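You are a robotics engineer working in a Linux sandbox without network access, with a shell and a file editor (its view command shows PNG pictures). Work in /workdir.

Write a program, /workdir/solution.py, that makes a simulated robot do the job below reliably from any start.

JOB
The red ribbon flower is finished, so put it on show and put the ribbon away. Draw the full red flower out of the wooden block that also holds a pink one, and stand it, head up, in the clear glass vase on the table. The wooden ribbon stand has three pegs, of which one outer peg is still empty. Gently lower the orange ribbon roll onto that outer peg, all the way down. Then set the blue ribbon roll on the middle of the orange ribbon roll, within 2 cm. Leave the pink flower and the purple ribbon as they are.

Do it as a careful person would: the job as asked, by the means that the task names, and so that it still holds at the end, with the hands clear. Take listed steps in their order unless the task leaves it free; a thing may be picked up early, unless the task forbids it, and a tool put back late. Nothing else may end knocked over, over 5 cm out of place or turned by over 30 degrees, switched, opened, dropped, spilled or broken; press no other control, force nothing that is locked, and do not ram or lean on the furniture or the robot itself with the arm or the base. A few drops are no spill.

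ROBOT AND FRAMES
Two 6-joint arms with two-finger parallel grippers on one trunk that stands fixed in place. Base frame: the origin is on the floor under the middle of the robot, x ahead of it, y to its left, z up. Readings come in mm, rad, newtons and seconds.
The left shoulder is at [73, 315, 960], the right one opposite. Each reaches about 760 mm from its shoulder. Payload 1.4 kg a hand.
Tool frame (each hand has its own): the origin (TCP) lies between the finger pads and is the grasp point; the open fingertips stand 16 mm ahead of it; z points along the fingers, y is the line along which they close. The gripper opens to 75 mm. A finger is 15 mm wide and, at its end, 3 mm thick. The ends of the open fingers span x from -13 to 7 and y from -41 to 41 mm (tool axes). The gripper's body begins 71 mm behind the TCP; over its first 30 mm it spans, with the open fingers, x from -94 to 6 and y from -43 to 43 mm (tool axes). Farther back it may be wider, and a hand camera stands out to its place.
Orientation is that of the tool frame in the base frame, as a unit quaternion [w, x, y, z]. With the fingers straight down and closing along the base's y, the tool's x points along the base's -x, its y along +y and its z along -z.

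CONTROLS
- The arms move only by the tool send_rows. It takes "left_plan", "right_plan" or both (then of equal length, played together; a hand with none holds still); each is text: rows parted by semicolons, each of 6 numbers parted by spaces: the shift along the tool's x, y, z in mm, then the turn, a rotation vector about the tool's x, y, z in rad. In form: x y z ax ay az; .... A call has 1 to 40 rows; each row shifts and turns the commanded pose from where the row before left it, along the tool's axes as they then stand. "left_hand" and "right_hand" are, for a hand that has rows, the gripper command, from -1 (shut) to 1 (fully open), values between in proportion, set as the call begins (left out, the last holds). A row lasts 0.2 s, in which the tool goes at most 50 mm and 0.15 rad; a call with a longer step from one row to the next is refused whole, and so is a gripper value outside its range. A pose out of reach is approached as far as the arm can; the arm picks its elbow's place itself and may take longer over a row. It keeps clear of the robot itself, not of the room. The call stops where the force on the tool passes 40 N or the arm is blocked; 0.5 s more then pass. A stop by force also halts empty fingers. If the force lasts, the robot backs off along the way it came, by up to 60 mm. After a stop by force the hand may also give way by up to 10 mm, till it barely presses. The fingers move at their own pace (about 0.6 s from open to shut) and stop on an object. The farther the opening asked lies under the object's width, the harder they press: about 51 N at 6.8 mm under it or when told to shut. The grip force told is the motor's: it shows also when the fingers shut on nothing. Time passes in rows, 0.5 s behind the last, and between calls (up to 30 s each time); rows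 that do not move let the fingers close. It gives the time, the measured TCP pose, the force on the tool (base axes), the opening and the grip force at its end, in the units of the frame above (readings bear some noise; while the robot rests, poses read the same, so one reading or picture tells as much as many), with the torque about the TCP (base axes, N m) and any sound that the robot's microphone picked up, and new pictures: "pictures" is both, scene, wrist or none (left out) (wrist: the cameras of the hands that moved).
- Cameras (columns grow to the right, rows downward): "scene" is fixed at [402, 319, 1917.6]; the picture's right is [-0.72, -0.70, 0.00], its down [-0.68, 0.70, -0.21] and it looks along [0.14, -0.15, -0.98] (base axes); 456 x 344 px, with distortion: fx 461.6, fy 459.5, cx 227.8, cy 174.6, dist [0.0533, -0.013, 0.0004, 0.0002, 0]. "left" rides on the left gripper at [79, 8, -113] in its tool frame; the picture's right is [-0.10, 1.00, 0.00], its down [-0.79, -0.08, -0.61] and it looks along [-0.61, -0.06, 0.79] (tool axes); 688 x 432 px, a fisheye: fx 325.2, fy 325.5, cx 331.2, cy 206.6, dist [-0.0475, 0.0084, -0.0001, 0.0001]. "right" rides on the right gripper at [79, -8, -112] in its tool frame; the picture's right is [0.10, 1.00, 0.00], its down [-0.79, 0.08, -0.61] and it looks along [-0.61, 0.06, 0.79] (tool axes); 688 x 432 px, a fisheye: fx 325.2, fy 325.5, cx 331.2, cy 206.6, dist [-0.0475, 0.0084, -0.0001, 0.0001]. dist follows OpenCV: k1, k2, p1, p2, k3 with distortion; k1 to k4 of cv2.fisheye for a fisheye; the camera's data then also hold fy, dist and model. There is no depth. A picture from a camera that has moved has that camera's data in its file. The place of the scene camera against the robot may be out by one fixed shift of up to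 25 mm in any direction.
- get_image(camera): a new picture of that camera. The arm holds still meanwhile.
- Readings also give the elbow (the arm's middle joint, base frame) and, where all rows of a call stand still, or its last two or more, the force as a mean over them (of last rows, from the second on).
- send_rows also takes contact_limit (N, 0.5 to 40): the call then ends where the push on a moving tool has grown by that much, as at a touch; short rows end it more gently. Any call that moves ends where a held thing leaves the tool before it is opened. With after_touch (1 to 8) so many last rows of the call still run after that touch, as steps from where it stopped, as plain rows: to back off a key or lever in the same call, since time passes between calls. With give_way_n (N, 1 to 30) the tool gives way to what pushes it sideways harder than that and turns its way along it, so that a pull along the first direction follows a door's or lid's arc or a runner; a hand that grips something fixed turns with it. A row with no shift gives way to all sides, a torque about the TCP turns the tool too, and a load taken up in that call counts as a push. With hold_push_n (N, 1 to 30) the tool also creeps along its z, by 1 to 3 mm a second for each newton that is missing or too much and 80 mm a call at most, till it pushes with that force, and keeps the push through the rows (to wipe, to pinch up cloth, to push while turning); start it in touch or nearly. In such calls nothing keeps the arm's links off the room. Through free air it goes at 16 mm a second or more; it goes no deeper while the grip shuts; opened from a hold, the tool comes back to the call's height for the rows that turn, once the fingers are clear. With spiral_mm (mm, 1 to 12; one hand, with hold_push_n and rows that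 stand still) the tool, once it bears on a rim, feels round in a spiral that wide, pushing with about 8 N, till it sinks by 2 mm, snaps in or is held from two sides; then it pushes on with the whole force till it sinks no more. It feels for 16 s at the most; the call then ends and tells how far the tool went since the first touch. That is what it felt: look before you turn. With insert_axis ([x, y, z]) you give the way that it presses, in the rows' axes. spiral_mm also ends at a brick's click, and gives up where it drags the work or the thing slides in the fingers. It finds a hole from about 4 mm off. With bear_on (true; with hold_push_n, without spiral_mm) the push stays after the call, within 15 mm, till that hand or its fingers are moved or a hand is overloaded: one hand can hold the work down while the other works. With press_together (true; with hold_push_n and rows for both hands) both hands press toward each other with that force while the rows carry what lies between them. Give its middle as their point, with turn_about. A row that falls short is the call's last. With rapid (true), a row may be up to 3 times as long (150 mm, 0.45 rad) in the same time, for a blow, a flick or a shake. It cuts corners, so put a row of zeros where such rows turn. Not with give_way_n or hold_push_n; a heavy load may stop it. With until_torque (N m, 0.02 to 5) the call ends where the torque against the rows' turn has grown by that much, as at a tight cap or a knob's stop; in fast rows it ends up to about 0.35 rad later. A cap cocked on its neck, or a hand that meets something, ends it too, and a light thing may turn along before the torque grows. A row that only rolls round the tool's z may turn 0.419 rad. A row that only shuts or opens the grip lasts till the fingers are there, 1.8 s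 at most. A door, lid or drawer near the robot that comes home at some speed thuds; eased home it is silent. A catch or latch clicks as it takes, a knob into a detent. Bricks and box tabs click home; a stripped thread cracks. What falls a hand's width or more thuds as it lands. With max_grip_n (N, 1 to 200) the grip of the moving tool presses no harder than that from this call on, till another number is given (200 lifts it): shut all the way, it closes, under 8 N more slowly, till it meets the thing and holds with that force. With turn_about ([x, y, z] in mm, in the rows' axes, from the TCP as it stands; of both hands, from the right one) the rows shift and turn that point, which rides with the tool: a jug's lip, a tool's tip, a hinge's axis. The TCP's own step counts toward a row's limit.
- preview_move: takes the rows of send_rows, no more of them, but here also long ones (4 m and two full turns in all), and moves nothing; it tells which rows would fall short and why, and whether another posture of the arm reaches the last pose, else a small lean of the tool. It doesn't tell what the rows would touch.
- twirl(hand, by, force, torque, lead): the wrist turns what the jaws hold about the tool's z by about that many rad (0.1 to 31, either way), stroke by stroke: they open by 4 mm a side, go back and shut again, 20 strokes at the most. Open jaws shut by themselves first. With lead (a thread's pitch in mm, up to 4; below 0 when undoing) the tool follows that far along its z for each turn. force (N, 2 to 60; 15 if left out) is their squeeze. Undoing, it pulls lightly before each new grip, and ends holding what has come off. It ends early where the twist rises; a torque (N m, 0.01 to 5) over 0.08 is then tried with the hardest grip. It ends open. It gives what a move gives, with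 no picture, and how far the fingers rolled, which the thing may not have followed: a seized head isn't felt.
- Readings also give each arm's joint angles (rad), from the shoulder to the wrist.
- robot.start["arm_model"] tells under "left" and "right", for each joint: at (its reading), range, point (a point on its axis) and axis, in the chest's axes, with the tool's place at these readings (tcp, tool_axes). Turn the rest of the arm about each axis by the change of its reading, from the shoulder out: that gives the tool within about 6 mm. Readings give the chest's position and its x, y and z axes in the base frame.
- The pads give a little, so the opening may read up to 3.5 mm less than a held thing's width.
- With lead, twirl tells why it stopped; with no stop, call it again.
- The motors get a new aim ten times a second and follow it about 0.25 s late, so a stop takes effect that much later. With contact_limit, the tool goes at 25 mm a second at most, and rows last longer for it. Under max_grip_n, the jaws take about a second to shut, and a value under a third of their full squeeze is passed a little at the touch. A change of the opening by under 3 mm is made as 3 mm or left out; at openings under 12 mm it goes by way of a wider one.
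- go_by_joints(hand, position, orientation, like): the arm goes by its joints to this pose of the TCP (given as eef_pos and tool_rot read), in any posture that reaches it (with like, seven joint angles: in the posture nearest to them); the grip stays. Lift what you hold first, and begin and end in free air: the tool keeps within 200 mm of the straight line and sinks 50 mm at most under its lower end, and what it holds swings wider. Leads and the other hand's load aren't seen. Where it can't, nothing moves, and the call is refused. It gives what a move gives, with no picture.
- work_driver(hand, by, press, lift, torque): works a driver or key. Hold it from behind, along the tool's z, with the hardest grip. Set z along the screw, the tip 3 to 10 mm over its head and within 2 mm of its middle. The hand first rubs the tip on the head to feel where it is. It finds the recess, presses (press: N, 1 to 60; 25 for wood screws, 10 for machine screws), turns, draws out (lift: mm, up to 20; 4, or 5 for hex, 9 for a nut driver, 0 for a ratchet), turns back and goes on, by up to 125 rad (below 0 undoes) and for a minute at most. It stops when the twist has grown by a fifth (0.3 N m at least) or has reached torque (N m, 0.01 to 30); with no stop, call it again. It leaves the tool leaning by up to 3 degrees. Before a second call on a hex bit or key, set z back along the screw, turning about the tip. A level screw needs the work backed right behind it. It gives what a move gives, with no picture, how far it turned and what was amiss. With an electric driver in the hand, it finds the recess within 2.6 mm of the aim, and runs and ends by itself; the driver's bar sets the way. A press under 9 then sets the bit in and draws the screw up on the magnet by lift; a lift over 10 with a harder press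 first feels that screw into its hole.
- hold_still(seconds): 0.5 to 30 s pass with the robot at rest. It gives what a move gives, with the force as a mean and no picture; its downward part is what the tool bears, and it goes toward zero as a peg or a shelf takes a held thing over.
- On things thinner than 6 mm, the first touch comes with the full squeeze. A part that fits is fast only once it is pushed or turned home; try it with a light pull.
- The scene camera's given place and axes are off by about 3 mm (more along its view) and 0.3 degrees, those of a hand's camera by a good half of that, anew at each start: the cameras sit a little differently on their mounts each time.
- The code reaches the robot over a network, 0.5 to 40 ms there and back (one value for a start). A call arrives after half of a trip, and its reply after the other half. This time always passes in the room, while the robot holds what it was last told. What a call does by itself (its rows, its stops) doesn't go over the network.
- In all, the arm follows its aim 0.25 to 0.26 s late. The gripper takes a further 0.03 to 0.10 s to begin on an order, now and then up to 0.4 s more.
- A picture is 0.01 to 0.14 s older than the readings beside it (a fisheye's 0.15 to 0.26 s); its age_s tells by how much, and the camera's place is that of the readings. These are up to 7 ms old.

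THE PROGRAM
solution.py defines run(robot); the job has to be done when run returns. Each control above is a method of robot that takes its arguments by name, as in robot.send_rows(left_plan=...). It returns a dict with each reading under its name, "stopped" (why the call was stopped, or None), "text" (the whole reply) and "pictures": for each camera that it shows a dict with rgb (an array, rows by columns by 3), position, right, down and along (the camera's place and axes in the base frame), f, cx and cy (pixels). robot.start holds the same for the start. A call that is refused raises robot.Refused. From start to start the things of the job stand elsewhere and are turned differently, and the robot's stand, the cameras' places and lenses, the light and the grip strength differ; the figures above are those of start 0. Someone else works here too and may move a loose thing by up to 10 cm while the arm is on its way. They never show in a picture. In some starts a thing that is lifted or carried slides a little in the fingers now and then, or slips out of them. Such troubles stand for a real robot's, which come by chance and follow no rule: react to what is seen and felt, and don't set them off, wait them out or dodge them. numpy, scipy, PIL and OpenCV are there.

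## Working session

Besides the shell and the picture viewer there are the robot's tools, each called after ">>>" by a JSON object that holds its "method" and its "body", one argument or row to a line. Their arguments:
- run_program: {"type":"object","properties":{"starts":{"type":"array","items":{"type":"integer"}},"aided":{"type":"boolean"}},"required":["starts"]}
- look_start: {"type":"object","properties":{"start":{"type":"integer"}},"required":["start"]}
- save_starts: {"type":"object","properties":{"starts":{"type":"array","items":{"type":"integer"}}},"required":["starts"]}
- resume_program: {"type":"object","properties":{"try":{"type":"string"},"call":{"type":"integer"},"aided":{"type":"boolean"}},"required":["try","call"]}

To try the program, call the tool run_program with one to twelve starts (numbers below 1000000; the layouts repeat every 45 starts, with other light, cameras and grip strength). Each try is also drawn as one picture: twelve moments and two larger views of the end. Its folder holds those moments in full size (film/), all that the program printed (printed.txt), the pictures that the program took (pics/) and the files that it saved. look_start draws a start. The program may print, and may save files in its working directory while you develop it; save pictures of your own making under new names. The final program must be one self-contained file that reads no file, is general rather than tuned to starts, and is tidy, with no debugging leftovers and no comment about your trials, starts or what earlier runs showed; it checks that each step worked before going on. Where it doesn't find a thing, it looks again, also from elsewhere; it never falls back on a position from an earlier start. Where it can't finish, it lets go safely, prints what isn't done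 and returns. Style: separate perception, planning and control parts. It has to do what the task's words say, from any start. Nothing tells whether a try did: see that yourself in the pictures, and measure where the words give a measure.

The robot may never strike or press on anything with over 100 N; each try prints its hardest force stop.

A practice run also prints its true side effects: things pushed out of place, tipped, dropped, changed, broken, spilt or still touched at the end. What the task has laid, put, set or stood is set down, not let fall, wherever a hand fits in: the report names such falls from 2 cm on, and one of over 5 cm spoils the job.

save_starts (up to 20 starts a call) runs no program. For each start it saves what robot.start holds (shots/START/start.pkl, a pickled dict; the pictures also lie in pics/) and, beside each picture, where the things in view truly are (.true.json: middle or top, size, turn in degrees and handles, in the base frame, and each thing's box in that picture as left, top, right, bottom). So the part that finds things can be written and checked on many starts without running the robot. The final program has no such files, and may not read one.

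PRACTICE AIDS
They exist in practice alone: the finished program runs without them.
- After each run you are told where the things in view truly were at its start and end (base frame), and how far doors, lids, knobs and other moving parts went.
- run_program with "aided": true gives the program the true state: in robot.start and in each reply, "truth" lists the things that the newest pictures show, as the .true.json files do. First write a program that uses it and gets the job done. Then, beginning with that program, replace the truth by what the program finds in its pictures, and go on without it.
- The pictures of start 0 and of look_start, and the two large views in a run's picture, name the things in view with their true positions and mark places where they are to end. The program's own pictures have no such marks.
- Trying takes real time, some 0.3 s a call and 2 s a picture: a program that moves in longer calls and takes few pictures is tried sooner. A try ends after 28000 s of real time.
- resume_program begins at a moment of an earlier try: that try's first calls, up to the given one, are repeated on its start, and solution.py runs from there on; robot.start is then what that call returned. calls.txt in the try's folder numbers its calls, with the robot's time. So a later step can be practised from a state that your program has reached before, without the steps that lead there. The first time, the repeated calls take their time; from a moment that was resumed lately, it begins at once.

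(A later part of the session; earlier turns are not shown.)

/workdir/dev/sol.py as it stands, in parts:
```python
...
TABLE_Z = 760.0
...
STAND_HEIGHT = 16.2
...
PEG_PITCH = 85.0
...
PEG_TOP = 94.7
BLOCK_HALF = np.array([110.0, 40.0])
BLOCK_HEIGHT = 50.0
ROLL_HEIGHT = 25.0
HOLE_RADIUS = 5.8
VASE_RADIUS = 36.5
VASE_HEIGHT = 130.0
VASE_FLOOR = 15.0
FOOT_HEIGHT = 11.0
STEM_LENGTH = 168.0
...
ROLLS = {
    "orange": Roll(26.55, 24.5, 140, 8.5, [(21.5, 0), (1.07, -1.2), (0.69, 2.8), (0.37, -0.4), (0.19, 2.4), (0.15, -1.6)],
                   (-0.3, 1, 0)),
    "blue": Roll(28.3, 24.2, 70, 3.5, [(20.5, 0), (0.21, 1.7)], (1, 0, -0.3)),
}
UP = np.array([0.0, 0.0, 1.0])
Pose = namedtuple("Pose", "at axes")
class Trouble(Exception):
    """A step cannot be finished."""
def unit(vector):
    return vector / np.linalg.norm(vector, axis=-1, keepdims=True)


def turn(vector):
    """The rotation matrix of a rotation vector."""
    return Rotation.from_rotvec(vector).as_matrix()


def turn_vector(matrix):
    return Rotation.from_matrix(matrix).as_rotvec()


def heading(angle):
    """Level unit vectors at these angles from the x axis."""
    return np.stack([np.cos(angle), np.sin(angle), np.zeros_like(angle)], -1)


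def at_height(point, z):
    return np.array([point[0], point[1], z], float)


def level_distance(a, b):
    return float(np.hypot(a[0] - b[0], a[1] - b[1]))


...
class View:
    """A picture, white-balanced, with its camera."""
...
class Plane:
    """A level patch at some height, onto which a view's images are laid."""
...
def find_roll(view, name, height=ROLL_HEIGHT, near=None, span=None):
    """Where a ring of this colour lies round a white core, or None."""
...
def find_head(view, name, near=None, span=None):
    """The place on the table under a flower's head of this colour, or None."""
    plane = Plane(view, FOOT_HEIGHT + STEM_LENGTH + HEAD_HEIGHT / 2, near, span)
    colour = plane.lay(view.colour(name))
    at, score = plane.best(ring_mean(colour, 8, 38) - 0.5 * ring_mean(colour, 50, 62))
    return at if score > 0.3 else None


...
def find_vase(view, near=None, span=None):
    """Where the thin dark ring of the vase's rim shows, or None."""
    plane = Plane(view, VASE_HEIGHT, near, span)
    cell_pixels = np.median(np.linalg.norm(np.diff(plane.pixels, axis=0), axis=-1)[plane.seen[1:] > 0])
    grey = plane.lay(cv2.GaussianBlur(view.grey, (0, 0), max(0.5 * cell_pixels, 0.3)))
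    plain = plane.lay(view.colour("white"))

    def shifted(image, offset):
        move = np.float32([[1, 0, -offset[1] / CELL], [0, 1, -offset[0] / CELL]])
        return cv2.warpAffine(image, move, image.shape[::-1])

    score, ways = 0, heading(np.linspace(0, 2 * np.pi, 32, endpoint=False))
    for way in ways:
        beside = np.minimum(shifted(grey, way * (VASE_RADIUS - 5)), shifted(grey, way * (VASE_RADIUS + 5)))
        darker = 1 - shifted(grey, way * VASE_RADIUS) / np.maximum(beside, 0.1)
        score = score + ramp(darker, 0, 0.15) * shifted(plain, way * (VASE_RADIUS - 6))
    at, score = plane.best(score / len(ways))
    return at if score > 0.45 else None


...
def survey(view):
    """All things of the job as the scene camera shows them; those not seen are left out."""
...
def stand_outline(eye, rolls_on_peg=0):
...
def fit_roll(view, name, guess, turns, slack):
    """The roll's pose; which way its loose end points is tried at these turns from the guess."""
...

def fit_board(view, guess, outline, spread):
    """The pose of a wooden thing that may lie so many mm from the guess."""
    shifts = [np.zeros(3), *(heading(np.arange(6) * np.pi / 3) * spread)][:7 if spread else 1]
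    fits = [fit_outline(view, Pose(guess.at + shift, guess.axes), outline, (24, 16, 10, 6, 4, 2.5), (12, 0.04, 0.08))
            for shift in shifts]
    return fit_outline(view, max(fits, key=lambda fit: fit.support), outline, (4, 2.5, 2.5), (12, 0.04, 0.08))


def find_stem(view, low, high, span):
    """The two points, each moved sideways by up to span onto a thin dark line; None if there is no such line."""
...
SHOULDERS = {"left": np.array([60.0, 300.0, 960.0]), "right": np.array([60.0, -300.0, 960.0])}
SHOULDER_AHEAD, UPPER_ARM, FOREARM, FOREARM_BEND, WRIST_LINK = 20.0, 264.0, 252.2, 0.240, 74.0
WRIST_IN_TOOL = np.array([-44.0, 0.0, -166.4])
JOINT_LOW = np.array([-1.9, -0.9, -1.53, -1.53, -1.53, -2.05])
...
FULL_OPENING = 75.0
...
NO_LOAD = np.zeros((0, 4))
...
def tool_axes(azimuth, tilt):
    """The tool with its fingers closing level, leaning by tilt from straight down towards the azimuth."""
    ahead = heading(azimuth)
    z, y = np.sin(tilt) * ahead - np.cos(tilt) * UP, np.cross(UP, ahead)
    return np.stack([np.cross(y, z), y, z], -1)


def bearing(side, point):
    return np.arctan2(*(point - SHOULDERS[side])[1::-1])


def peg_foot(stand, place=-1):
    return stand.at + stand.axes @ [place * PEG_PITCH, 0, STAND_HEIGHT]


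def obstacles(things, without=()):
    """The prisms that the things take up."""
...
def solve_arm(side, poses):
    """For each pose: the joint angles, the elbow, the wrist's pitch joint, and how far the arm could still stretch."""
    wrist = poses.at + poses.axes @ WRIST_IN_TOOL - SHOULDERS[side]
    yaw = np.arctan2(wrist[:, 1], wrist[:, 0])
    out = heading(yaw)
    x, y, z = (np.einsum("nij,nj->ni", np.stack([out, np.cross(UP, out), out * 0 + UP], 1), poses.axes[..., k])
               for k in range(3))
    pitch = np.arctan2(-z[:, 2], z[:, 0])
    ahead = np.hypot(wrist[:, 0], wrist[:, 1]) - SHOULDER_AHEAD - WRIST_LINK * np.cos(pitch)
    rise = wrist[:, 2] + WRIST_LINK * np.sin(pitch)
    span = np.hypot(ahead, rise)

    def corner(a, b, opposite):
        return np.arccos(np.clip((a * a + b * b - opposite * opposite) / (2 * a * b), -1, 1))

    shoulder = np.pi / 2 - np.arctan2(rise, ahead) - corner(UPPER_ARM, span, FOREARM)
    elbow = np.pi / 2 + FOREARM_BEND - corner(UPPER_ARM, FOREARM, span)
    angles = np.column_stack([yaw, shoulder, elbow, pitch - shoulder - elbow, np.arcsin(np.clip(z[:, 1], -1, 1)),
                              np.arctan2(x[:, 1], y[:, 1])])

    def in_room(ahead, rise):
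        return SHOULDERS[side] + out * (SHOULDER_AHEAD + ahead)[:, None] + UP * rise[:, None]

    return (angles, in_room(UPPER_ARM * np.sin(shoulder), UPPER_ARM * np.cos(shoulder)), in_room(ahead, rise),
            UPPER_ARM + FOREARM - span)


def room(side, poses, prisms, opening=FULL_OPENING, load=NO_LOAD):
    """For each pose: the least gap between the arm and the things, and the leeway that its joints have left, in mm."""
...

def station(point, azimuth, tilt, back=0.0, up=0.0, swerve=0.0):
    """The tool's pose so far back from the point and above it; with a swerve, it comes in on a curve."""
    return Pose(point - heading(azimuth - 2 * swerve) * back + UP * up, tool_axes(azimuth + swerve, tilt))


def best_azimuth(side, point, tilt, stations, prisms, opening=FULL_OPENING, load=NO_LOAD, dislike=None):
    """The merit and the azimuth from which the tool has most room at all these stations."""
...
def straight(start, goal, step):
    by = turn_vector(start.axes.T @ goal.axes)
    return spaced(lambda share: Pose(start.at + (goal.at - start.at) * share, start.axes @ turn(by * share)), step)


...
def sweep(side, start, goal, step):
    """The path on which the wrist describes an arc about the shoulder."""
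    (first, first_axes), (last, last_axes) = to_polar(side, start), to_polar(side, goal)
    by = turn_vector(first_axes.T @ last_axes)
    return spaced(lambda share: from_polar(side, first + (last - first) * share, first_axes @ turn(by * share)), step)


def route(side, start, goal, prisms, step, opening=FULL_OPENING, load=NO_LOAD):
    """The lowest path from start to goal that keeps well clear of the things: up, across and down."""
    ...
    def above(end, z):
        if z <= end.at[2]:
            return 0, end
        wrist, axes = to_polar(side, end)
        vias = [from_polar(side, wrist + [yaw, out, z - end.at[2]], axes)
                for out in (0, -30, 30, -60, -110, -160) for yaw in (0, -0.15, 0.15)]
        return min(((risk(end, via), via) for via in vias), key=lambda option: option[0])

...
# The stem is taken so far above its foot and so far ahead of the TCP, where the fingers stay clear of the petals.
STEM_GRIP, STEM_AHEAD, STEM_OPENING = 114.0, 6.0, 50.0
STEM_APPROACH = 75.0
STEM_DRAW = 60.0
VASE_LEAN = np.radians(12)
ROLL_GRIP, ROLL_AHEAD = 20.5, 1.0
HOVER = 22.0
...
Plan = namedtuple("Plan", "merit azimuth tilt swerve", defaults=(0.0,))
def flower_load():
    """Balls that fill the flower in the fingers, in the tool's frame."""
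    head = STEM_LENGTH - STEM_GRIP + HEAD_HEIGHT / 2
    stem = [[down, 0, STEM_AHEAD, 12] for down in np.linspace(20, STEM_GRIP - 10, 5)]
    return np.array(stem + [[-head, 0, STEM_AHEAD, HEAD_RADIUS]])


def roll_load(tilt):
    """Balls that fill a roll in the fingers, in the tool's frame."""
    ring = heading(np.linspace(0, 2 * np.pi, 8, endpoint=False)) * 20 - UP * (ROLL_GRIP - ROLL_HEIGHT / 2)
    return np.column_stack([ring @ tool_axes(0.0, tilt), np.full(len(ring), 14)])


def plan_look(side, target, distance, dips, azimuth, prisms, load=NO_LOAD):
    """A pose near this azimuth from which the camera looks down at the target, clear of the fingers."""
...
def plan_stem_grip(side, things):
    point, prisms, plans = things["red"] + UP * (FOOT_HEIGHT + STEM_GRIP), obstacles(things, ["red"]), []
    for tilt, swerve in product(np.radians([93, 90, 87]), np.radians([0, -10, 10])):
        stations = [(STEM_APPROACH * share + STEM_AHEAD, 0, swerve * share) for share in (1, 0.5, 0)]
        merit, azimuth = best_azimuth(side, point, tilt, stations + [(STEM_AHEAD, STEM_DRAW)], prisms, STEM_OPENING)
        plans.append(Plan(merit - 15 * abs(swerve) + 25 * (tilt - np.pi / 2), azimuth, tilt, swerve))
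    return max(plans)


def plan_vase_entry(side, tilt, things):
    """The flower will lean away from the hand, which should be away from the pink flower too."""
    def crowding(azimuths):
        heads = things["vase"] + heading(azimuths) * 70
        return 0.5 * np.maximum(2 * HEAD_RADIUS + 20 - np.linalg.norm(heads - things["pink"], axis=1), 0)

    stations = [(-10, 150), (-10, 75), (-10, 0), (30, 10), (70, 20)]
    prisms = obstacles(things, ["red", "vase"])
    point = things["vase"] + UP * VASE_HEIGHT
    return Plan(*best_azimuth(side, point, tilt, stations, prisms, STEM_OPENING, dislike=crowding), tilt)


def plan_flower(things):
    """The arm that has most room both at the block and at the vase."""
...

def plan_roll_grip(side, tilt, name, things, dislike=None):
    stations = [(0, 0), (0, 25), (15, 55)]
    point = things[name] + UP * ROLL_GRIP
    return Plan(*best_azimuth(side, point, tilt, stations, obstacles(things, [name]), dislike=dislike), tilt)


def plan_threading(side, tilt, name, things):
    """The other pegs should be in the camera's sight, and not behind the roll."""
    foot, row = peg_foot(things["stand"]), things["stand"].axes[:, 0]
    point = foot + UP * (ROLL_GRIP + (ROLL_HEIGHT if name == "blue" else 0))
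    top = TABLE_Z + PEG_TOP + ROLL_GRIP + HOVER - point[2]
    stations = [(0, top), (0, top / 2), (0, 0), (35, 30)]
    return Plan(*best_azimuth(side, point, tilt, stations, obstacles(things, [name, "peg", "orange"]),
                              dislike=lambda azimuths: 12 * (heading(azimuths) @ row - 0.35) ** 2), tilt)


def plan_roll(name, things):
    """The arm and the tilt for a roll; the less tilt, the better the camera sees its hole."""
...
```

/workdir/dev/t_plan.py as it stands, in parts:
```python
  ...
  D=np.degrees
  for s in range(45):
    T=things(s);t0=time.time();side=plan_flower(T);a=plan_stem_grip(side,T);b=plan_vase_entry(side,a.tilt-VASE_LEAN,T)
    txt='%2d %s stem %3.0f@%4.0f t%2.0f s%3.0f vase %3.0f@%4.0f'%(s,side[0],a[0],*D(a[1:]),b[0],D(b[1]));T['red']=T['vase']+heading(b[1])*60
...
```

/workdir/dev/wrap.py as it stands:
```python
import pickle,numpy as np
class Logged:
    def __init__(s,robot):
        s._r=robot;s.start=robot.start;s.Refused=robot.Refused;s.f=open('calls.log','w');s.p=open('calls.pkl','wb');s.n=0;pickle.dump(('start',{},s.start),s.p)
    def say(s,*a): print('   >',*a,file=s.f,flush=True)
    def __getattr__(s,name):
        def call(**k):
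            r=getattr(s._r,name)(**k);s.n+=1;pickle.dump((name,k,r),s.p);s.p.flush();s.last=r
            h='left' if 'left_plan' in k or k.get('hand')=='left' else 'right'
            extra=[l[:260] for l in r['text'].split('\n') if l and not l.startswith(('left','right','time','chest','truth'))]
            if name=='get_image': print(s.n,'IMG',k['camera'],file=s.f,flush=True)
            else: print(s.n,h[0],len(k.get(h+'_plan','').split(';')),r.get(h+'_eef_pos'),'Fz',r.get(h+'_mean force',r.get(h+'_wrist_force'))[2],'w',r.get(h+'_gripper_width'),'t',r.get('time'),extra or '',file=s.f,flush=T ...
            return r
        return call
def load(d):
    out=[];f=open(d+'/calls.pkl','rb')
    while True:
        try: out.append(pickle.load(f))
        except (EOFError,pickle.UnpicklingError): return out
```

View /workdir/view/a.png

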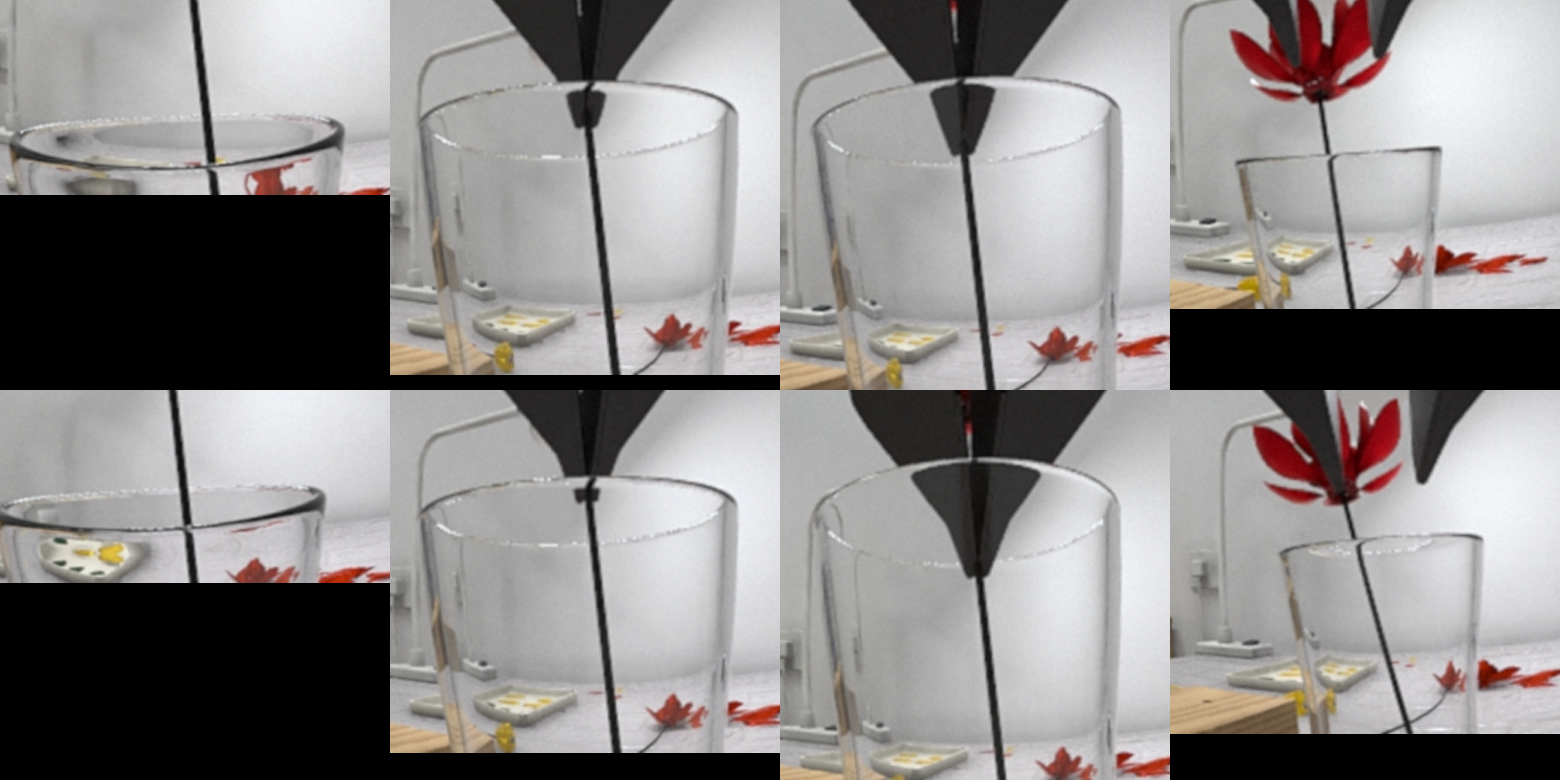

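```bash
cd /workdir; python3 - <<'EOF'
p='src/00_head.py';s=open(p).read()
s=s.replace('VASE_RADIUS = 36.5','VASE_RADIUS = 36.2').replace('VASE_FLOOR = 15.0\n','').replace('BLOCK_HEIGHT = 50.0\n','BLOCK_HEIGHT = 50.0\nHOLE_PITCH = 75.0\n')
s=s.replace('''def heading(angle):''','''def relative(pose, frame):
    """The pose as it lies in this frame."""
    return Pose((pose.at - frame.at) @ frame.axes, frame.axes.T @ pose.axes)


def carried(pose, frame):
    """The pose that is given in this frame."""
    return Pose(frame.at + frame.axes @ pose.at, frame.axes @ pose.axes)


def heading(angle):''')
open(p,'w').write(s)
p='src/20_plan.py';s=open(p).read()
s=s.replace('UPPER_ARM + FOREARM - span)','LONGEST_SPAN - span)').replace('WRIST_IN_TOOL =','LONGEST_SPAN = 509.0\nWRIST_IN_TOOL =',1)
s=s.replace('''def station(''','''def free_spot(side, tilt, height, prisms, load):
    """The pose, at this height, over the spot of the table that has most room."""
    spots = np.array([[x, y, TABLE_Z + height] for x in range(440, 620, 30) for y in range(-480, 481, 40)], float)
    edge = min((prism.pose.at[0] for prism in prisms), default=0)
    poses = station(spots, np.array([bearing(side, spot) for spot in spots]), tilt)
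    best = np.argmax(np.min(room(side, Pose(poses.at + UP * 20, poses.axes), prisms, load=load), 0) - 99 * (spots[:, 0] < edge))
    return Pose(poses.at[best], poses.axes[best])


def station(''') if False else s
open(p,'w').write(s)
p='src/22_tasks.py';s=open(p).read()
s=s.replace('STEM_GRIP, STEM_AHEAD, STEM_OPENING = 114.0, 6.0, 50.0','STEM_GRIP, STEM_AHEAD, STEM_OPENING = 123.0, 4.0, 50.0')
s=s.replace('VASE_LEAN = np.radians(12)','VASE_LEAN = np.radians(13)\nVASE_AHEAD = 7.0')
s=s.replace('stations = [(-10, 150), (-10, 75), (-10, 0), (30, 10), (70, 20)]','stations = [(-VASE_AHEAD, up) for up in (VASE_HOVER, VASE_HOVER / 2, 0)] + [(30, 10), (70, 20)]')
s=s.replace('VASE_AHEAD = 7.0','VASE_AHEAD, VASE_HOVER = 7.0, STEM_GRIP + 30')
s=s.replace('np.radians([93, 90, 87])','np.radians([93, 90, 87])').replace('25 * (tilt - np.pi / 2)','50 * (tilt - np.pi / 2)')
open(p,'w').write(s)
p='src/12_search.py';s=open(p).read()
s=s.replace('''    plane = Plane(view, VASE_HEIGHT, near, span)
''','''    plane = Plane(view, VASE_HEIGHT, near, span)
    if not plane.seen[1:].any():
        return None
''')
open(p,'w').write(s)
p='src/14_outline.py';s=open(p).read()
s=s.replace('def fit_board(view, guess, outline, spread):\n    """The pose of a wooden thing that may lie so many mm from the guess."""','def fit_near(view, guess, outline, spread):\n    """The pose of an upright thing that may lie so many mm from the guess."""')
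open(p,'w').write(s)
EOF
cat > src/30_control.py <<'EOF'
# ----------------------------------------------------------------------------
# Control: one arm, its gripper and its camera
# ----------------------------------------------------------------------------

ROWS_PER_CALL = 36
STILL_ROW = "0 0 0 0 0 0"
TRAVEL, CAREFUL, SLOW = 36.0, 14.0, 5.0
GREATEST_LAG = 13.0


class Hand:
    """An arm.  Its soft joints trail the commanded pose, and the true tool is turned a little against the read one."""

    def __init__(self, robot, side):
        self.robot, self.side, self.reply = robot, side, robot.start
        self.twist = np.eye(3)
        self.command = self._read_pose()
        self.opening, self.load = FULL_OPENING, NO_LOAD

    def _read_pose(self):
        w, x, y, z = self.reply[self.side + "_tool_rot"]
        return Pose(np.array(self.reply[self.side + "_eef_pos"], float), Rotation.from_quat([x, y, z, w]).as_matrix())

    @property
    def pose(self):
        at, axes = self._read_pose()
        return Pose(at, axes @ self.twist)

    @property
    def aim(self):
        return Pose(self.command.at, self.command.axes @ self.twist)

    @property
    def width(self):
        return self.reply[self.side + "_gripper_width"]

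    def _row(self, pose):
        """The row that brings the command to this pose, rounded as the robot rounds it."""
        at, axes = self.command
        shift = np.round((pose.at - at) @ axes, 1)
        by = np.round(turn_vector(axes.T @ pose.axes @ self.twist.T), 3)
        self.command = Pose(at + axes @ shift, axes @ turn(by))
        return " ".join(f"{value:.3f}" for value in (*shift, *by))

    def _send(self, poses, still, **options):
        rows, commands = [], [self.command]
        for pose in poses:
            rows.append(self._row(pose))
            commands.append(self.command)
        self.reply = self.robot.send_rows(**{self.side + "_plan": ";".join(rows + [STILL_ROW] * still)}, **options)
        read, out_of_reach = self._read_pose(), "out of reach" in self.reply["text"]
        if self.reply["stopped"]:
            self.command = min(commands, key=lambda command: np.linalg.norm(command.at - read.at))
        lag = self.command.at - read.at
        if out_of_reach or np.linalg.norm(turn_vector(read.axes.T @ self.command.axes)) > 0.06:
            self.command = read
        elif np.linalg.norm(lag) > GREATEST_LAG:
            self.command = Pose(read.at + unit(lag) * GREATEST_LAG, self.command.axes)
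        return not (self.reply["stopped"] or out_of_reach)

    def follow(self, path, **options):
        """Command these poses, a row each; False if the arm stopped short."""
        poses = [Pose(*pose) for pose in zip(*path)]
        return all(self._send(poses[first:first + ROWS_PER_CALL], first + ROWS_PER_CALL >= len(poses), **options)
                   for first in range(0, len(poses), ROWS_PER_CALL))

    def nudge(self, shift, by=np.zeros(3), step=CAREFUL, **options):
        """Shift and turn the command, in the base's axes."""
        return self.follow(straight(self.aim, Pose(self.aim.at + shift, turn(by) @ self.aim.axes), step), **options)

    def settle(self, goal, tolerance, **options):
        """Lead the command on till the tool itself is at the goal."""
        for _ in range(9):
            shift, by = goal.at - self.pose.at, turn_vector(goal.axes @ self.pose.axes.T)
            if np.linalg.norm(shift) < tolerance and np.linalg.norm(by) < 0.012 * tolerance:
                return True
            if not self.nudge(shift, by, **options):
                break
        return False

    def grip(self, opening, force=200):
        self.opening = opening
        self._send([], 5, max_grip_n=force, **{self.side + "_hand": 2 * opening / FULL_OPENING - 1})

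    def look(self):
        """A new picture, with its camera where it truly is."""
        view = View(self.robot.get_image(camera=self.side)["pictures"][self.side])
        view.origin, view.axes = carried(relative(Pose(view.origin, view.axes), self._read_pose()), self.pose)
        return view

    def level(self, view, seen, trust=1.0):
        """Learn the tool's true turn from a thing that stands upright; the view and the thing's pose follow it."""
        before = self.pose
        self.twist = self.twist @ turn(trust * np.cross(seen.axes[:, 2], UP) @ before.axes)
        view.origin, view.axes = carried(relative(Pose(view.origin, view.axes), before), self.pose)
        return carried(relative(seen, before), self.pose)


EOF
cat > src/40_job.py <<'EOF'
# ----------------------------------------------------------------------------
# The job: what is known of the table, and the ways across it
# ----------------------------------------------------------------------------

PARKED = {side: Pose(np.array([230.0, 480.0 * sign, 1020.0]), tool_axes(sign * np.pi / 4, 0))
          for side, sign in (("left", 1), ("right", -1))}
CLEAR_OF_TABLE = 990.0
LOOKOUTS = [("right", (480, -300)), ("right", (480, -50)), ("left", (480, 130)), ("left", (500, 380))]


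def shifted(place, by):
    return Pose(place.at + by, place.axes) if isinstance(place, Pose) else place + by


class Table:
    """Both arms and the places of the things."""

    def __init__(self, robot):
        self.robot = robot
        self.hands = {side: Hand(robot, side) for side in SHOULDERS}
        self.things, self.moved_by_robot = {}, set()
        self.scene_shift = None

    def clear_view(self):
        for hand in self.hands.values():
            hand.nudge(UP * max(CLEAR_OF_TABLE - hand.aim.at[2], 0), step=TRAVEL)
            hand.follow(sweep(hand.side, hand.aim, PARKED[hand.side], TRAVEL))

    def travel(self, hand, goal, without=()):
        for _ in range(3):
            path = route(hand.side, hand.aim, goal, obstacles(self.things, without), TRAVEL, hand.opening, hand.load)
            if hand.follow(path):
                return
            if hand.reply["stopped"]:
                raise Trouble(f"the {hand.side} arm was stopped on its way")
        raise Trouble(f"the {hand.side} arm does not get there")

    def park(self, but=None):
        for side, hand in self.hands.items():
            if hand is not but and np.linalg.norm(hand.aim.at - PARKED[side].at) > 30:
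                self.travel(hand, PARKED[side])

    def look_at(self, hand, target, distance, dips, azimuth):
        self.travel(hand, plan_look(hand.side, target, distance, dips, azimuth, obstacles(self.things), hand.load))
        return hand.look()

    def scene(self):
        self.park()
        view = View(self.robot.get_image(camera="scene")["pictures"]["scene"])
        if self.scene_shift is not None:
            view.origin = view.origin + self.scene_shift
        return view

    def look_round(self, *needed):
        """Find these things afresh: with the scene camera, else with the hands' cameras from above."""
        missing = set(needed)
        for lookout in [None, None] + LOOKOUTS:
            if lookout is None:
                view = self.scene()
            else:
                hand, target = self.hands[lookout[0]], at_height(lookout[1], TABLE_Z)
                self.park(but=hand)
                view = self.look_at(hand, target, 380, (65, 55, 45), bearing(hand.side, target))
            for name, place in survey(view).items():
                if name not in self.moved_by_robot and (lookout is None or name in missing):
                    self.things[name] = place
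                    missing.discard(name)
            if not missing:
                return
        raise Trouble("cannot find: " + ", ".join(sorted(missing)))

    def measured(self, name, pose):
        """Note a pose that a hand's camera showed; the first one tells how far the scene camera is out."""
        by = at_height(pose.at - self.things[name].at, 0)
        if self.scene_shift is None and np.linalg.norm(by) < 40:
            self.scene_shift = by
            self.things = {other: shifted(place, by) for other, place in self.things.items()}
        self.things[name] = Pose(at_height(pose.at, TABLE_Z), turn(UP * np.arctan2(*pose.axes[1::-1, 0])))

    def take(self, hand, name, load):
        hand.load = load
        self.moved_by_robot.add(name)
        del self.things[name]


# ----------------------------------------------------------------------------
# The job: the flower
# ----------------------------------------------------------------------------

def locate_stem(table, hand):
    """Two points of the red flower's stem, found over the block's hole."""
    things = table.things
    middle = (things["red"] + things["block"].at) / 2 + UP * BLOCK_HEIGHT
    view = table.look_at(hand, middle, 290, (17, 22, 28, 35), plan_stem_grip(hand.side, things).azimuth)
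    block = fit_near(view, things["block"], block_outline, 22)
    if block.support < 0.5:
        raise Trouble("the block is not where it was")
    block = hand.level(view, block)
    to_hole = block.axes[:, 0] * HOLE_PITCH * np.sign(block.axes[:, 0] @ (things["red"] - things["pink"]))
    hole = block.at + to_hole
    stem = find_stem(view, hole + UP * (BLOCK_HEIGHT + 5), hole + UP * STEM_LENGTH, 13)
    if stem is None:
        raise Trouble("the red flower's stem is not seen")
    table.measured("block", block)
    table.things.update(red=at_height(stem[1], TABLE_Z), pink=at_height(block.at - to_hole, TABLE_Z))
    return stem


def holds_flower(hand):
    ends = (hand.pose.at + hand.pose.axes @ [down, 0, STEM_AHEAD] for down in (15, 70))
    return find_stem(hand.look(), *ends, 8) is not None


def draw_flower(table, hand):
    """Take the stem so that it comes upright in its hole, and draw it out; returns the tool's tilt."""
    low, high = locate_stem(table, hand)
    lean = unit(high - low)
    plan = plan_stem_grip(hand.side, table.things)

    def approach(share):
        in_hole = low - (high - low) * 20 / (high - low)[2]
        point = at_height(in_hole, TABLE_Z + FOOT_HEIGHT + STEM_GRIP)
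        return station(point, plan.azimuth, plan.tilt, STEM_AHEAD + STEM_APPROACH * share, 0, plan.swerve * share)

    hand.grip(STEM_OPENING)
    table.travel(hand, approach(1))
    try:
        hand.settle(approach(1), 4)
        for share, tolerance in ((0.45, 2.5), (0.15, 1.5), (0, 1.2)):
            view = hand.look()
            stem = find_stem(view, low, high, 24)
            if stem is None:
                raise Trouble("the red flower's stem is not where it was")
            hand.level(view, Pose(low, turn(np.cross(lean, unit(stem[1] - stem[0])))))
            low, high = find_stem(view, low, high, 24) or stem
            hand.settle(approach(share), tolerance)
        hand.grip(0)
        hand.nudge(UP * (STEM_DRAW + 10), step=SLOW)
        if not holds_flower(hand):
            raise Trouble("the fingers missed the stem")
    except Trouble:
        hand.grip(STEM_OPENING)
        hand.nudge(approach(1).at - approach(0).at)
        raise
    table.take(hand, "red", flower_load())
    return plan.tilt


def locate_rim(table, hand, tilt):
    """The middle of the vase's rim, seen from above."""
    for attempt in range(3):
        if attempt:
            table.look_round("vase")
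        guess = table.things["vase"]
        azimuth = plan_vase_entry(hand.side, tilt, table.things).azimuth
        view = table.look_at(hand, guess + UP * VASE_HEIGHT, 240, (45, 40, 35, 30), azimuth)
        found = find_vase(view, guess, 130)
        rim = fit_near(view, Pose((guess if found is None else found) + UP * VASE_HEIGHT, np.eye(3)), rim_outline, 8)
        if rim.support > 0.5:
            table.things["vase"] = at_height(hand.level(view, rim, 0.7).at, TABLE_Z)
            return table.things["vase"] + UP * VASE_HEIGHT
    raise Trouble("the vase is not seen")


def stand_flower(table, hand, tilt):
    """Lower the flower, leaning away from the hand, till it stands on the vase's floor."""
    rim, checked = locate_rim(table, hand, tilt), False
    for _ in range(3):
        plan = plan_vase_entry(hand.side, tilt, table.things)

        def entry(up):
            return station(rim, plan.azimuth, tilt, -VASE_AHEAD - 0.12 * up, up)

        table.travel(hand, entry(VASE_HOVER))
        if not holds_flower(hand):
            raise Trouble("the flower has slipped out of the fingers")
        hand.settle(entry(VASE_HOVER), 5)
        for _ in range(3):
            if hand.nudge(entry(24).at - hand.pose.at, step=SLOW, contact_limit=8):
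                break
        view = hand.look()
        seen = fit_near(view, Pose(rim, np.eye(3)), rim_outline, 10)
        if seen.support > 0.45 and level_distance(seen.at, rim) < 20:
            rim = hand.level(view, seen, 0.7).at
            break
        if checked and hand.pose.at[2] < rim[2] + 35:
            break
        hand.nudge(entry(VASE_HOVER + 8).at - hand.pose.at)
        last, rim = rim, locate_rim(table, hand, tilt)
        checked = level_distance(last, rim) < 8
    else:
        raise Trouble("the stem does not go into the vase")
    hand.settle(entry(12), 3, step=SLOW)
    for _ in range(2):
        if hand.settle(entry(2), 2, step=2, contact_limit=4) or hand.pose.at[2] < rim[2] + 7:
            break
    hand.grip(20)
    hand.load = NO_LOAD
    hand.nudge(UP * 14 - hand.pose.axes[:, 2] * 70)
    table.things["red"] = table.things["vase"] + heading(plan.azimuth) * 55


def show_flower(table):
    table.look_round("red", "pink", "block", "vase")
    hand = table.hands[plan_flower(table.things)]
    table.park(but=hand)
    tilt = draw_flower(table, hand)
    stand_flower(table, hand, tilt - VASE_LEAN)
    head = find_head(table.scene(), "red", table.things["vase"], 150)
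    if head is None or level_distance(head, table.things["vase"]) > 95:
        raise Trouble("the flower is not seen standing in the vase")
    table.things["red"] = head
    table.moved_by_robot.add("vase")


# ----------------------------------------------------------------------------
# The job: the rolls
# ----------------------------------------------------------------------------

ROLL_FORCE = 45
ALL_ROUND = np.radians(np.arange(0, 360, 40))
# Where the hole is tried, in mm ahead and to the left of where it is seen, when the roll comes to rest on the peg.
PEG_SEARCH = [(0, 0), (1.3, 0), (-1.3, 0), (0, 1.3), (0, -1.3), (2.6, 0), (-2.6, 0)]


def rolls_under(name):
    return 1 if name == "blue" else 0


def see_stand(table, hand, view, name, spread):
    """The stand's pose in this view, or None."""
    stand = fit_near(view, table.things["stand"], lambda eye: stand_outline(eye, rolls_under(name)), spread)
    if stand.support < 0.35:
        return None
    stand = hand.level(view, stand)
    table.measured("stand", stand)
    return stand


def locate_stand(table, hand, name, tilt):
    for attempt in range(3):
        if attempt:
            table.look_round("stand")
        azimuth = plan_threading(hand.side, tilt, name, table.things).azimuth
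        view = table.look_at(hand, peg_foot(table.things["stand"], -0.6) + UP * 25, 270, (38, 32, 26), azimuth)
        if see_stand(table, hand, view, name, 20):
            return
    raise Trouble("the ribbon stand is not seen")


def see_roll(table, hand, view, name, guess=None):
    """The pose of the roll that lies on the table."""
    roll = guess and fit_roll(view, name, guess, (0,), (6, 0.04))
    if not roll or roll.support < 0.55:
        at = find_roll(view, name, near=table.things[name], span=160)
        roll = at is not None and fit_roll(view, name, Pose(at, np.eye(3)), ALL_ROUND, (8, 0.04))
    if not roll or roll.support < 0.45:
        raise Trouble(f"the {name} roll is not where it was")
    roll = hand.level(view, roll, 0.6)
    table.things[name] = at_height(roll.at, TABLE_Z)
    return roll


def pick_roll(table, hand, name, tilt):
    """Take the roll by its sides and lift it; returns its pose in the tool's frame."""
    azimuth = plan_roll_grip(hand.side, tilt, name, table.things).azimuth
    hand.grip(FULL_OPENING)
    roll = see_roll(table, hand, table.look_at(hand, table.things[name] + UP * 12, 220, (42, 35, 28), azimuth), name)
    for _ in range(4):
        planned_for = roll.at
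        azimuth = plan_roll_grip(hand.side, tilt, name, table.things, roll).azimuth
        table.travel(hand, station(roll.at + UP * ROLL_GRIP, azimuth, tilt, 15, 55))
        for back, up, tolerance in ((5, 30, 3), (ROLL_AHEAD, 10, 2), (ROLL_AHEAD, 0, 1.3)):
            roll = see_roll(table, hand, hand.look(), name, roll)
            if level_distance(roll.at, planned_for) > 20:
                break
            hand.settle(station(roll.at + UP * ROLL_GRIP, azimuth, tilt, back, up), tolerance, step=8)
        else:
            break
    else:
        raise Trouble(f"the {name} roll does not stay in place")
    held = relative(roll, hand.pose)
    hand.grip(0, ROLL_FORCE)
    if holds_roll(hand, name):
        hand.nudge(UP * 55, step=8)
    if not holds_roll(hand, name):
        hand.grip(FULL_OPENING)
        raise Trouble(f"the fingers missed the {name} roll")
    table.take(hand, name, roll_load(tilt))
    return see_held_roll(hand, hand.look(), name, Pose(held.at * [1, 0, 1], held.axes), (0, -0.3, 0.3))


def holds_roll(hand, name):
    return abs(hand.width - 2 * ROLLS[name].radius) < 7


def see_held_roll(hand, view, name, held, turns=(0,)):
    if not holds_roll(hand, name):
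        raise Trouble(f"the {name} roll has slipped out of the fingers")
    roll = fit_roll(view, name, carried(held, hand.pose), turns, (3, 0.06))
    if roll.support < 0.4:
        raise Trouble(f"the {name} roll is not seen well in the fingers")
    return relative(roll, hand.pose)


class Threading:
    """Brings a held roll down its peg, steered by pictures that show both."""

    def __init__(self, table, hand, name, held):
        self.table, self.hand, self.name, self.held = table, hand, name, held
        self.stand = table.things["stand"]
        self.rest = STAND_HEIGHT + rolls_under(name) * ROLLS["orange"].height

    def measure(self, spread=0):
        """Look; False if the stand is not seen."""
        view = self.hand.look()
        stand = see_stand(self.table, self.hand, view, self.name, spread)
        self.held = see_held_roll(self.hand, view, self.name, self.held)
        self.stand = stand or self.stand
        return stand is not None

    @property
    def height(self):
        """Of the roll's underside over the table."""
        return relative(carried(self.held, self.hand.pose), self.stand).at[2]

    def errors(self, offset=(0, 0)):
        """The level shift and the turn that bring the roll's hole in line with the peg."""
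        roll, left = carried(self.held, self.hand.pose), self.hand.pose.axes[:, 1]
        on_axis = peg_foot(self.stand) + self.stand.axes[:, 2] * (self.height - STAND_HEIGHT)
        shift = on_axis - roll.at + offset[0] * np.cross(left, UP) + offset[1] * left
        return at_height(shift, 0), np.cross(roll.axes[:, 2], self.stand.axes[:, 2])

    def come_over_peg(self, tilt):
        for _ in range(3):
            azimuth = plan_threading(self.hand.side, tilt, self.name, self.table.things).azimuth
            axes = tool_axes(azimuth, tilt)
            axes = turn(np.cross(axes @ self.held.axes[:, 2], UP)) @ axes
            top = at_height(peg_foot(self.table.things["stand"]), TABLE_Z + PEG_TOP + HOVER)
            self.table.travel(self.hand, Pose(top - axes @ self.held.at, axes))
            if self.measure(12):
                return
            locate_stand(self.table, self.hand, self.name, tilt)
        raise Trouble("the peg is not seen under the roll")

    def enter(self, offset):
        """Line the hole up and ease it over the peg's top; False if the roll comes to rest there."""
        free_lag = None
        for _ in range(45):
            gap, (shift, by) = self.height - PEG_TOP, self.errors(offset)
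            lag = self.hand.pose.at[2] - self.hand.aim.at[2]
            if gap < -5:
                return True
            if gap > 2.5 or free_lag is None:
                free_lag = lag
            elif lag > free_lag + 4:
                return False
            miss, askew = np.linalg.norm(shift), np.linalg.norm(by) > (0.025 if gap > 6 else 0.06)
            if gap > 6:
                down = min(gap - 4.5, 6) if miss < 0.25 * gap and not askew else 0
            else:
                down = 1.6 if miss < 0.6 or gap < -1.5 else 0
            self.hand.nudge(shift * (0.9 if miss > 1 else 0.7) - UP * down, by * 0.8 * askew, SLOW)
            self.measure()
        return False

    def slide_down(self, offset):
        """Lower the roll along the peg till it rests; False if it sticks on the way."""
        stops = 0
        for _ in range(25):
            left, (shift, by) = self.height - self.rest, self.errors(offset)
            if left < 0.8 or (stops > 1 and left < 4):
                return True
            if stops > 3:
                break
            down = min(left - 4, 13) if left > 7 else min(left + 0.3, 3)
            self.hand.nudge(0.7 * shift - UP * down, by * 0.5 * (np.linalg.norm(by) > 0.035), 3, contact_limit=6)
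            self.measure()
            stops = stops + 1 if self.height - self.rest > left - 0.3 * down else 0
        return False

    def lift_off(self):
        self.hand.nudge(UP * (PEG_TOP + HOVER + 12 - self.height), step=8)

    def run(self, tilt):
        self.come_over_peg(tilt)
        try:
            for offset in PEG_SEARCH:
                if self.enter(offset) and self.slide_down(offset):
                    return carried(self.held, self.hand.pose)
                self.lift_off()
                self.measure(8)
        except Trouble:
            self.lift_off()
            raise
        raise Trouble(f"the {self.name} roll does not go down the peg")


def put_roll_away(table, name):
    table.look_round(name, "stand")
    side, tilt = plan_roll(name, table.things)
    hand = table.hands[side]
    table.park(but=hand)
    locate_stand(table, hand, name, tilt)
    threading = Threading(table, hand, name, pick_roll(table, hand, name, tilt))
    roll = threading.run(tilt)
    hand.grip(FULL_OPENING)
    hand.load = NO_LOAD
    hand.nudge(UP * 25 - hand.pose.axes[:, 2] * 45)
    view = hand.look()
    stand = see_stand(table, hand, view, name, 0) or threading.stand
    seen = fit_roll(view, name, roll, (0,), (6, 0.04))
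    if seen.support < 0.35 or np.linalg.norm(relative(seen, stand).at - [-PEG_PITCH, 0, threading.rest]) > 7:
        raise Trouble(f"the {name} roll is not seen resting on the peg")


def run(robot):
    table = Table(robot)
    table.clear_view()
    for step in (show_flower, lambda table: put_roll_away(table, "orange"), lambda table: put_roll_away(table, "blue")):
        try:
            step(table)
        except Trouble as trouble:
            print(trouble)
            return
    table.park()
EOF
python3 - <<'EOF'
p='/workdir/src/22_tasks.py';s=open(p).read()
a=s.index('def plan_roll_grip');b=s.index('def plan_threading')
s=s[:a]+'''def plan_roll_grip(side, tilt, name, things, roll=None):
    """If the roll's pose is known, the tip of its loose end should not lie under a finger."""
    def on_loose_end(azimuths):
        if roll is None:
            return 0
        tip = roll.axes @ heading(np.radians(ROLLS[name].end_arc - 15))
        return 0.5 * ROLLS[name].end_gap * np.cross(heading(azimuths), tip)[:, 2] ** 6

    stations = [(0, 0), (0, 25), (15, 55)]
    point = things[name] + UP * ROLL_GRIP
    return Plan(*best_azimuth(side, point, tilt, stations, obstacles(things, [name]), dislike=on_loose_end), tilt)


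'''+s[b:]
open(p,'w').write(s)
EOF
cat > dev/devsol.py <<'EOF'
import sys; sys.path.insert(0,'/workdir/dev')
import hooks
def run(robot): hooks.run(robot)
EOF
cat > dev/hooks.py <<'EOF'
import sol,numpy as np,traceback
from wrap import Logged
np.set_printoptions(precision=1,suppress=True,linewidth=200)
def install(say):
    D=np.degrees
    def show(x):
        if isinstance(x,sol.Fit): return 'at %s lean %s yaw %.0f sup %.2f'%(x.at,D(x.axes[:2,2]),D(np.arctan2(*x.axes[1::-1,0])),x.support)
        if isinstance(x,sol.Pose): return '%s yaw %.0f'%(x.at,D(np.arctan2(*x.axes[1::-1,0])))
        if isinstance(x,dict): return ' '.join(k+show(v) for k,v in x.items())
        return str(x)
    def wrap(o,n,pre=False):
        f=getattr(o,n)
        def g(*a,**k):
            if pre: say('==',n,*[x for x in a if isinstance(x,(str,tuple)) and not isinstance(x,sol.Pose)])
            r=f(*a,**k)
            if not pre: say(n,show(r))
            return r
        setattr(o,n,g)
    for n in 'survey fit_near fit_roll find_stem plan_flower plan_roll'.split(): wrap(sol,n)
    for n in 'draw_flower locate_rim stand_flower locate_stand pick_roll'.split(): wrap(sol,n,True)
    for n in 'come_over_peg enter slide_down lift_off'.split(): wrap(sol.Threading,n,True)
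    m=sol.Threading.measure
    def measure(s,*a):
        r=m(s,*a);sh,by=s.errors();say('M h %.1f'%(s.height-sol.PEG_TOP),'shift',sh[:2],'by',D(by)[:2],'lag',s.hand.pose.at-s.hand.aim.at,'held',s.held.at);return r
    sol.Threading.measure=measure
    ti=sol.Trouble.__init__
    def init(s,*a): say('TROUBLE',*a);Exception.__init__(s,*a)
    sol.Trouble.__init__=init
def run(robot):
    r=Logged(robot);install(r.say);sol.run(r)
EOF
python3 - <<'EOF'
p='/workdir/dev/wrap.py';s=open(p).read()
s=s.replace("if l and not l.startswith(('left','right','time','chest','truth'))]","if l and not l.startswith(('left_','right_','time','chest','truth','left joints','right joints'))]")
open(p,'w').write(s)
EOF
dev/build.sh; cp dev/devsol.py solution.py; cd dev; sed -i 's/a.tilt-VASE_LEAN/a.tilt-VASE_LEAN/; s/range(45)/[0,1,6,10,21,22,42]/' t_plan.py; python3 t_plan.py
```

```text
 0 l stem  17@  52 t90 s  0 vase  28@ -28 | l t54 grip   1@ -35 peg   7@ -14 | l t54 grip   1@  -1 peg   7@ -14 3.2
 1 l stem  22@ -61 t90 s  0 vase  27@  16 | r t36 grip  22@ -13 peg  21@  37 | r t32 grip  22@  24 peg  24@  43 3.1
 6 l stem  18@ -56 t93 s 10 vase  27@  23 | r t50 grip  10@  17 peg   9@  21 | r t50 grip  10@  35 peg   9@  21 2.2
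10 l stem  -1@ -44 t93 s 10 vase  27@  51 | r t42 grip  23@  28 peg  20@  30 | r t42 grip  23@  49 peg  20@  30 1.9
21 r stem  23@  91 t93 s  0 vase  22@  40 | r t36 grip  22@ -11 peg  21@  36 | r t32 grip  22@  42 peg  24@  45 2.4
22 l stem  15@ -57 t87 s 10 vase  20@  37 | r t36 grip  22@   1 peg  21@  36 | r t32 grip  22@  26 peg  24@  45 2.9
42 l stem  12@ -54 t90 s 10 vase  23@  37 | r t36 grip  22@  12 peg  22@  36 | r t32 grip  22@  47 peg  23@  27 2.6
```

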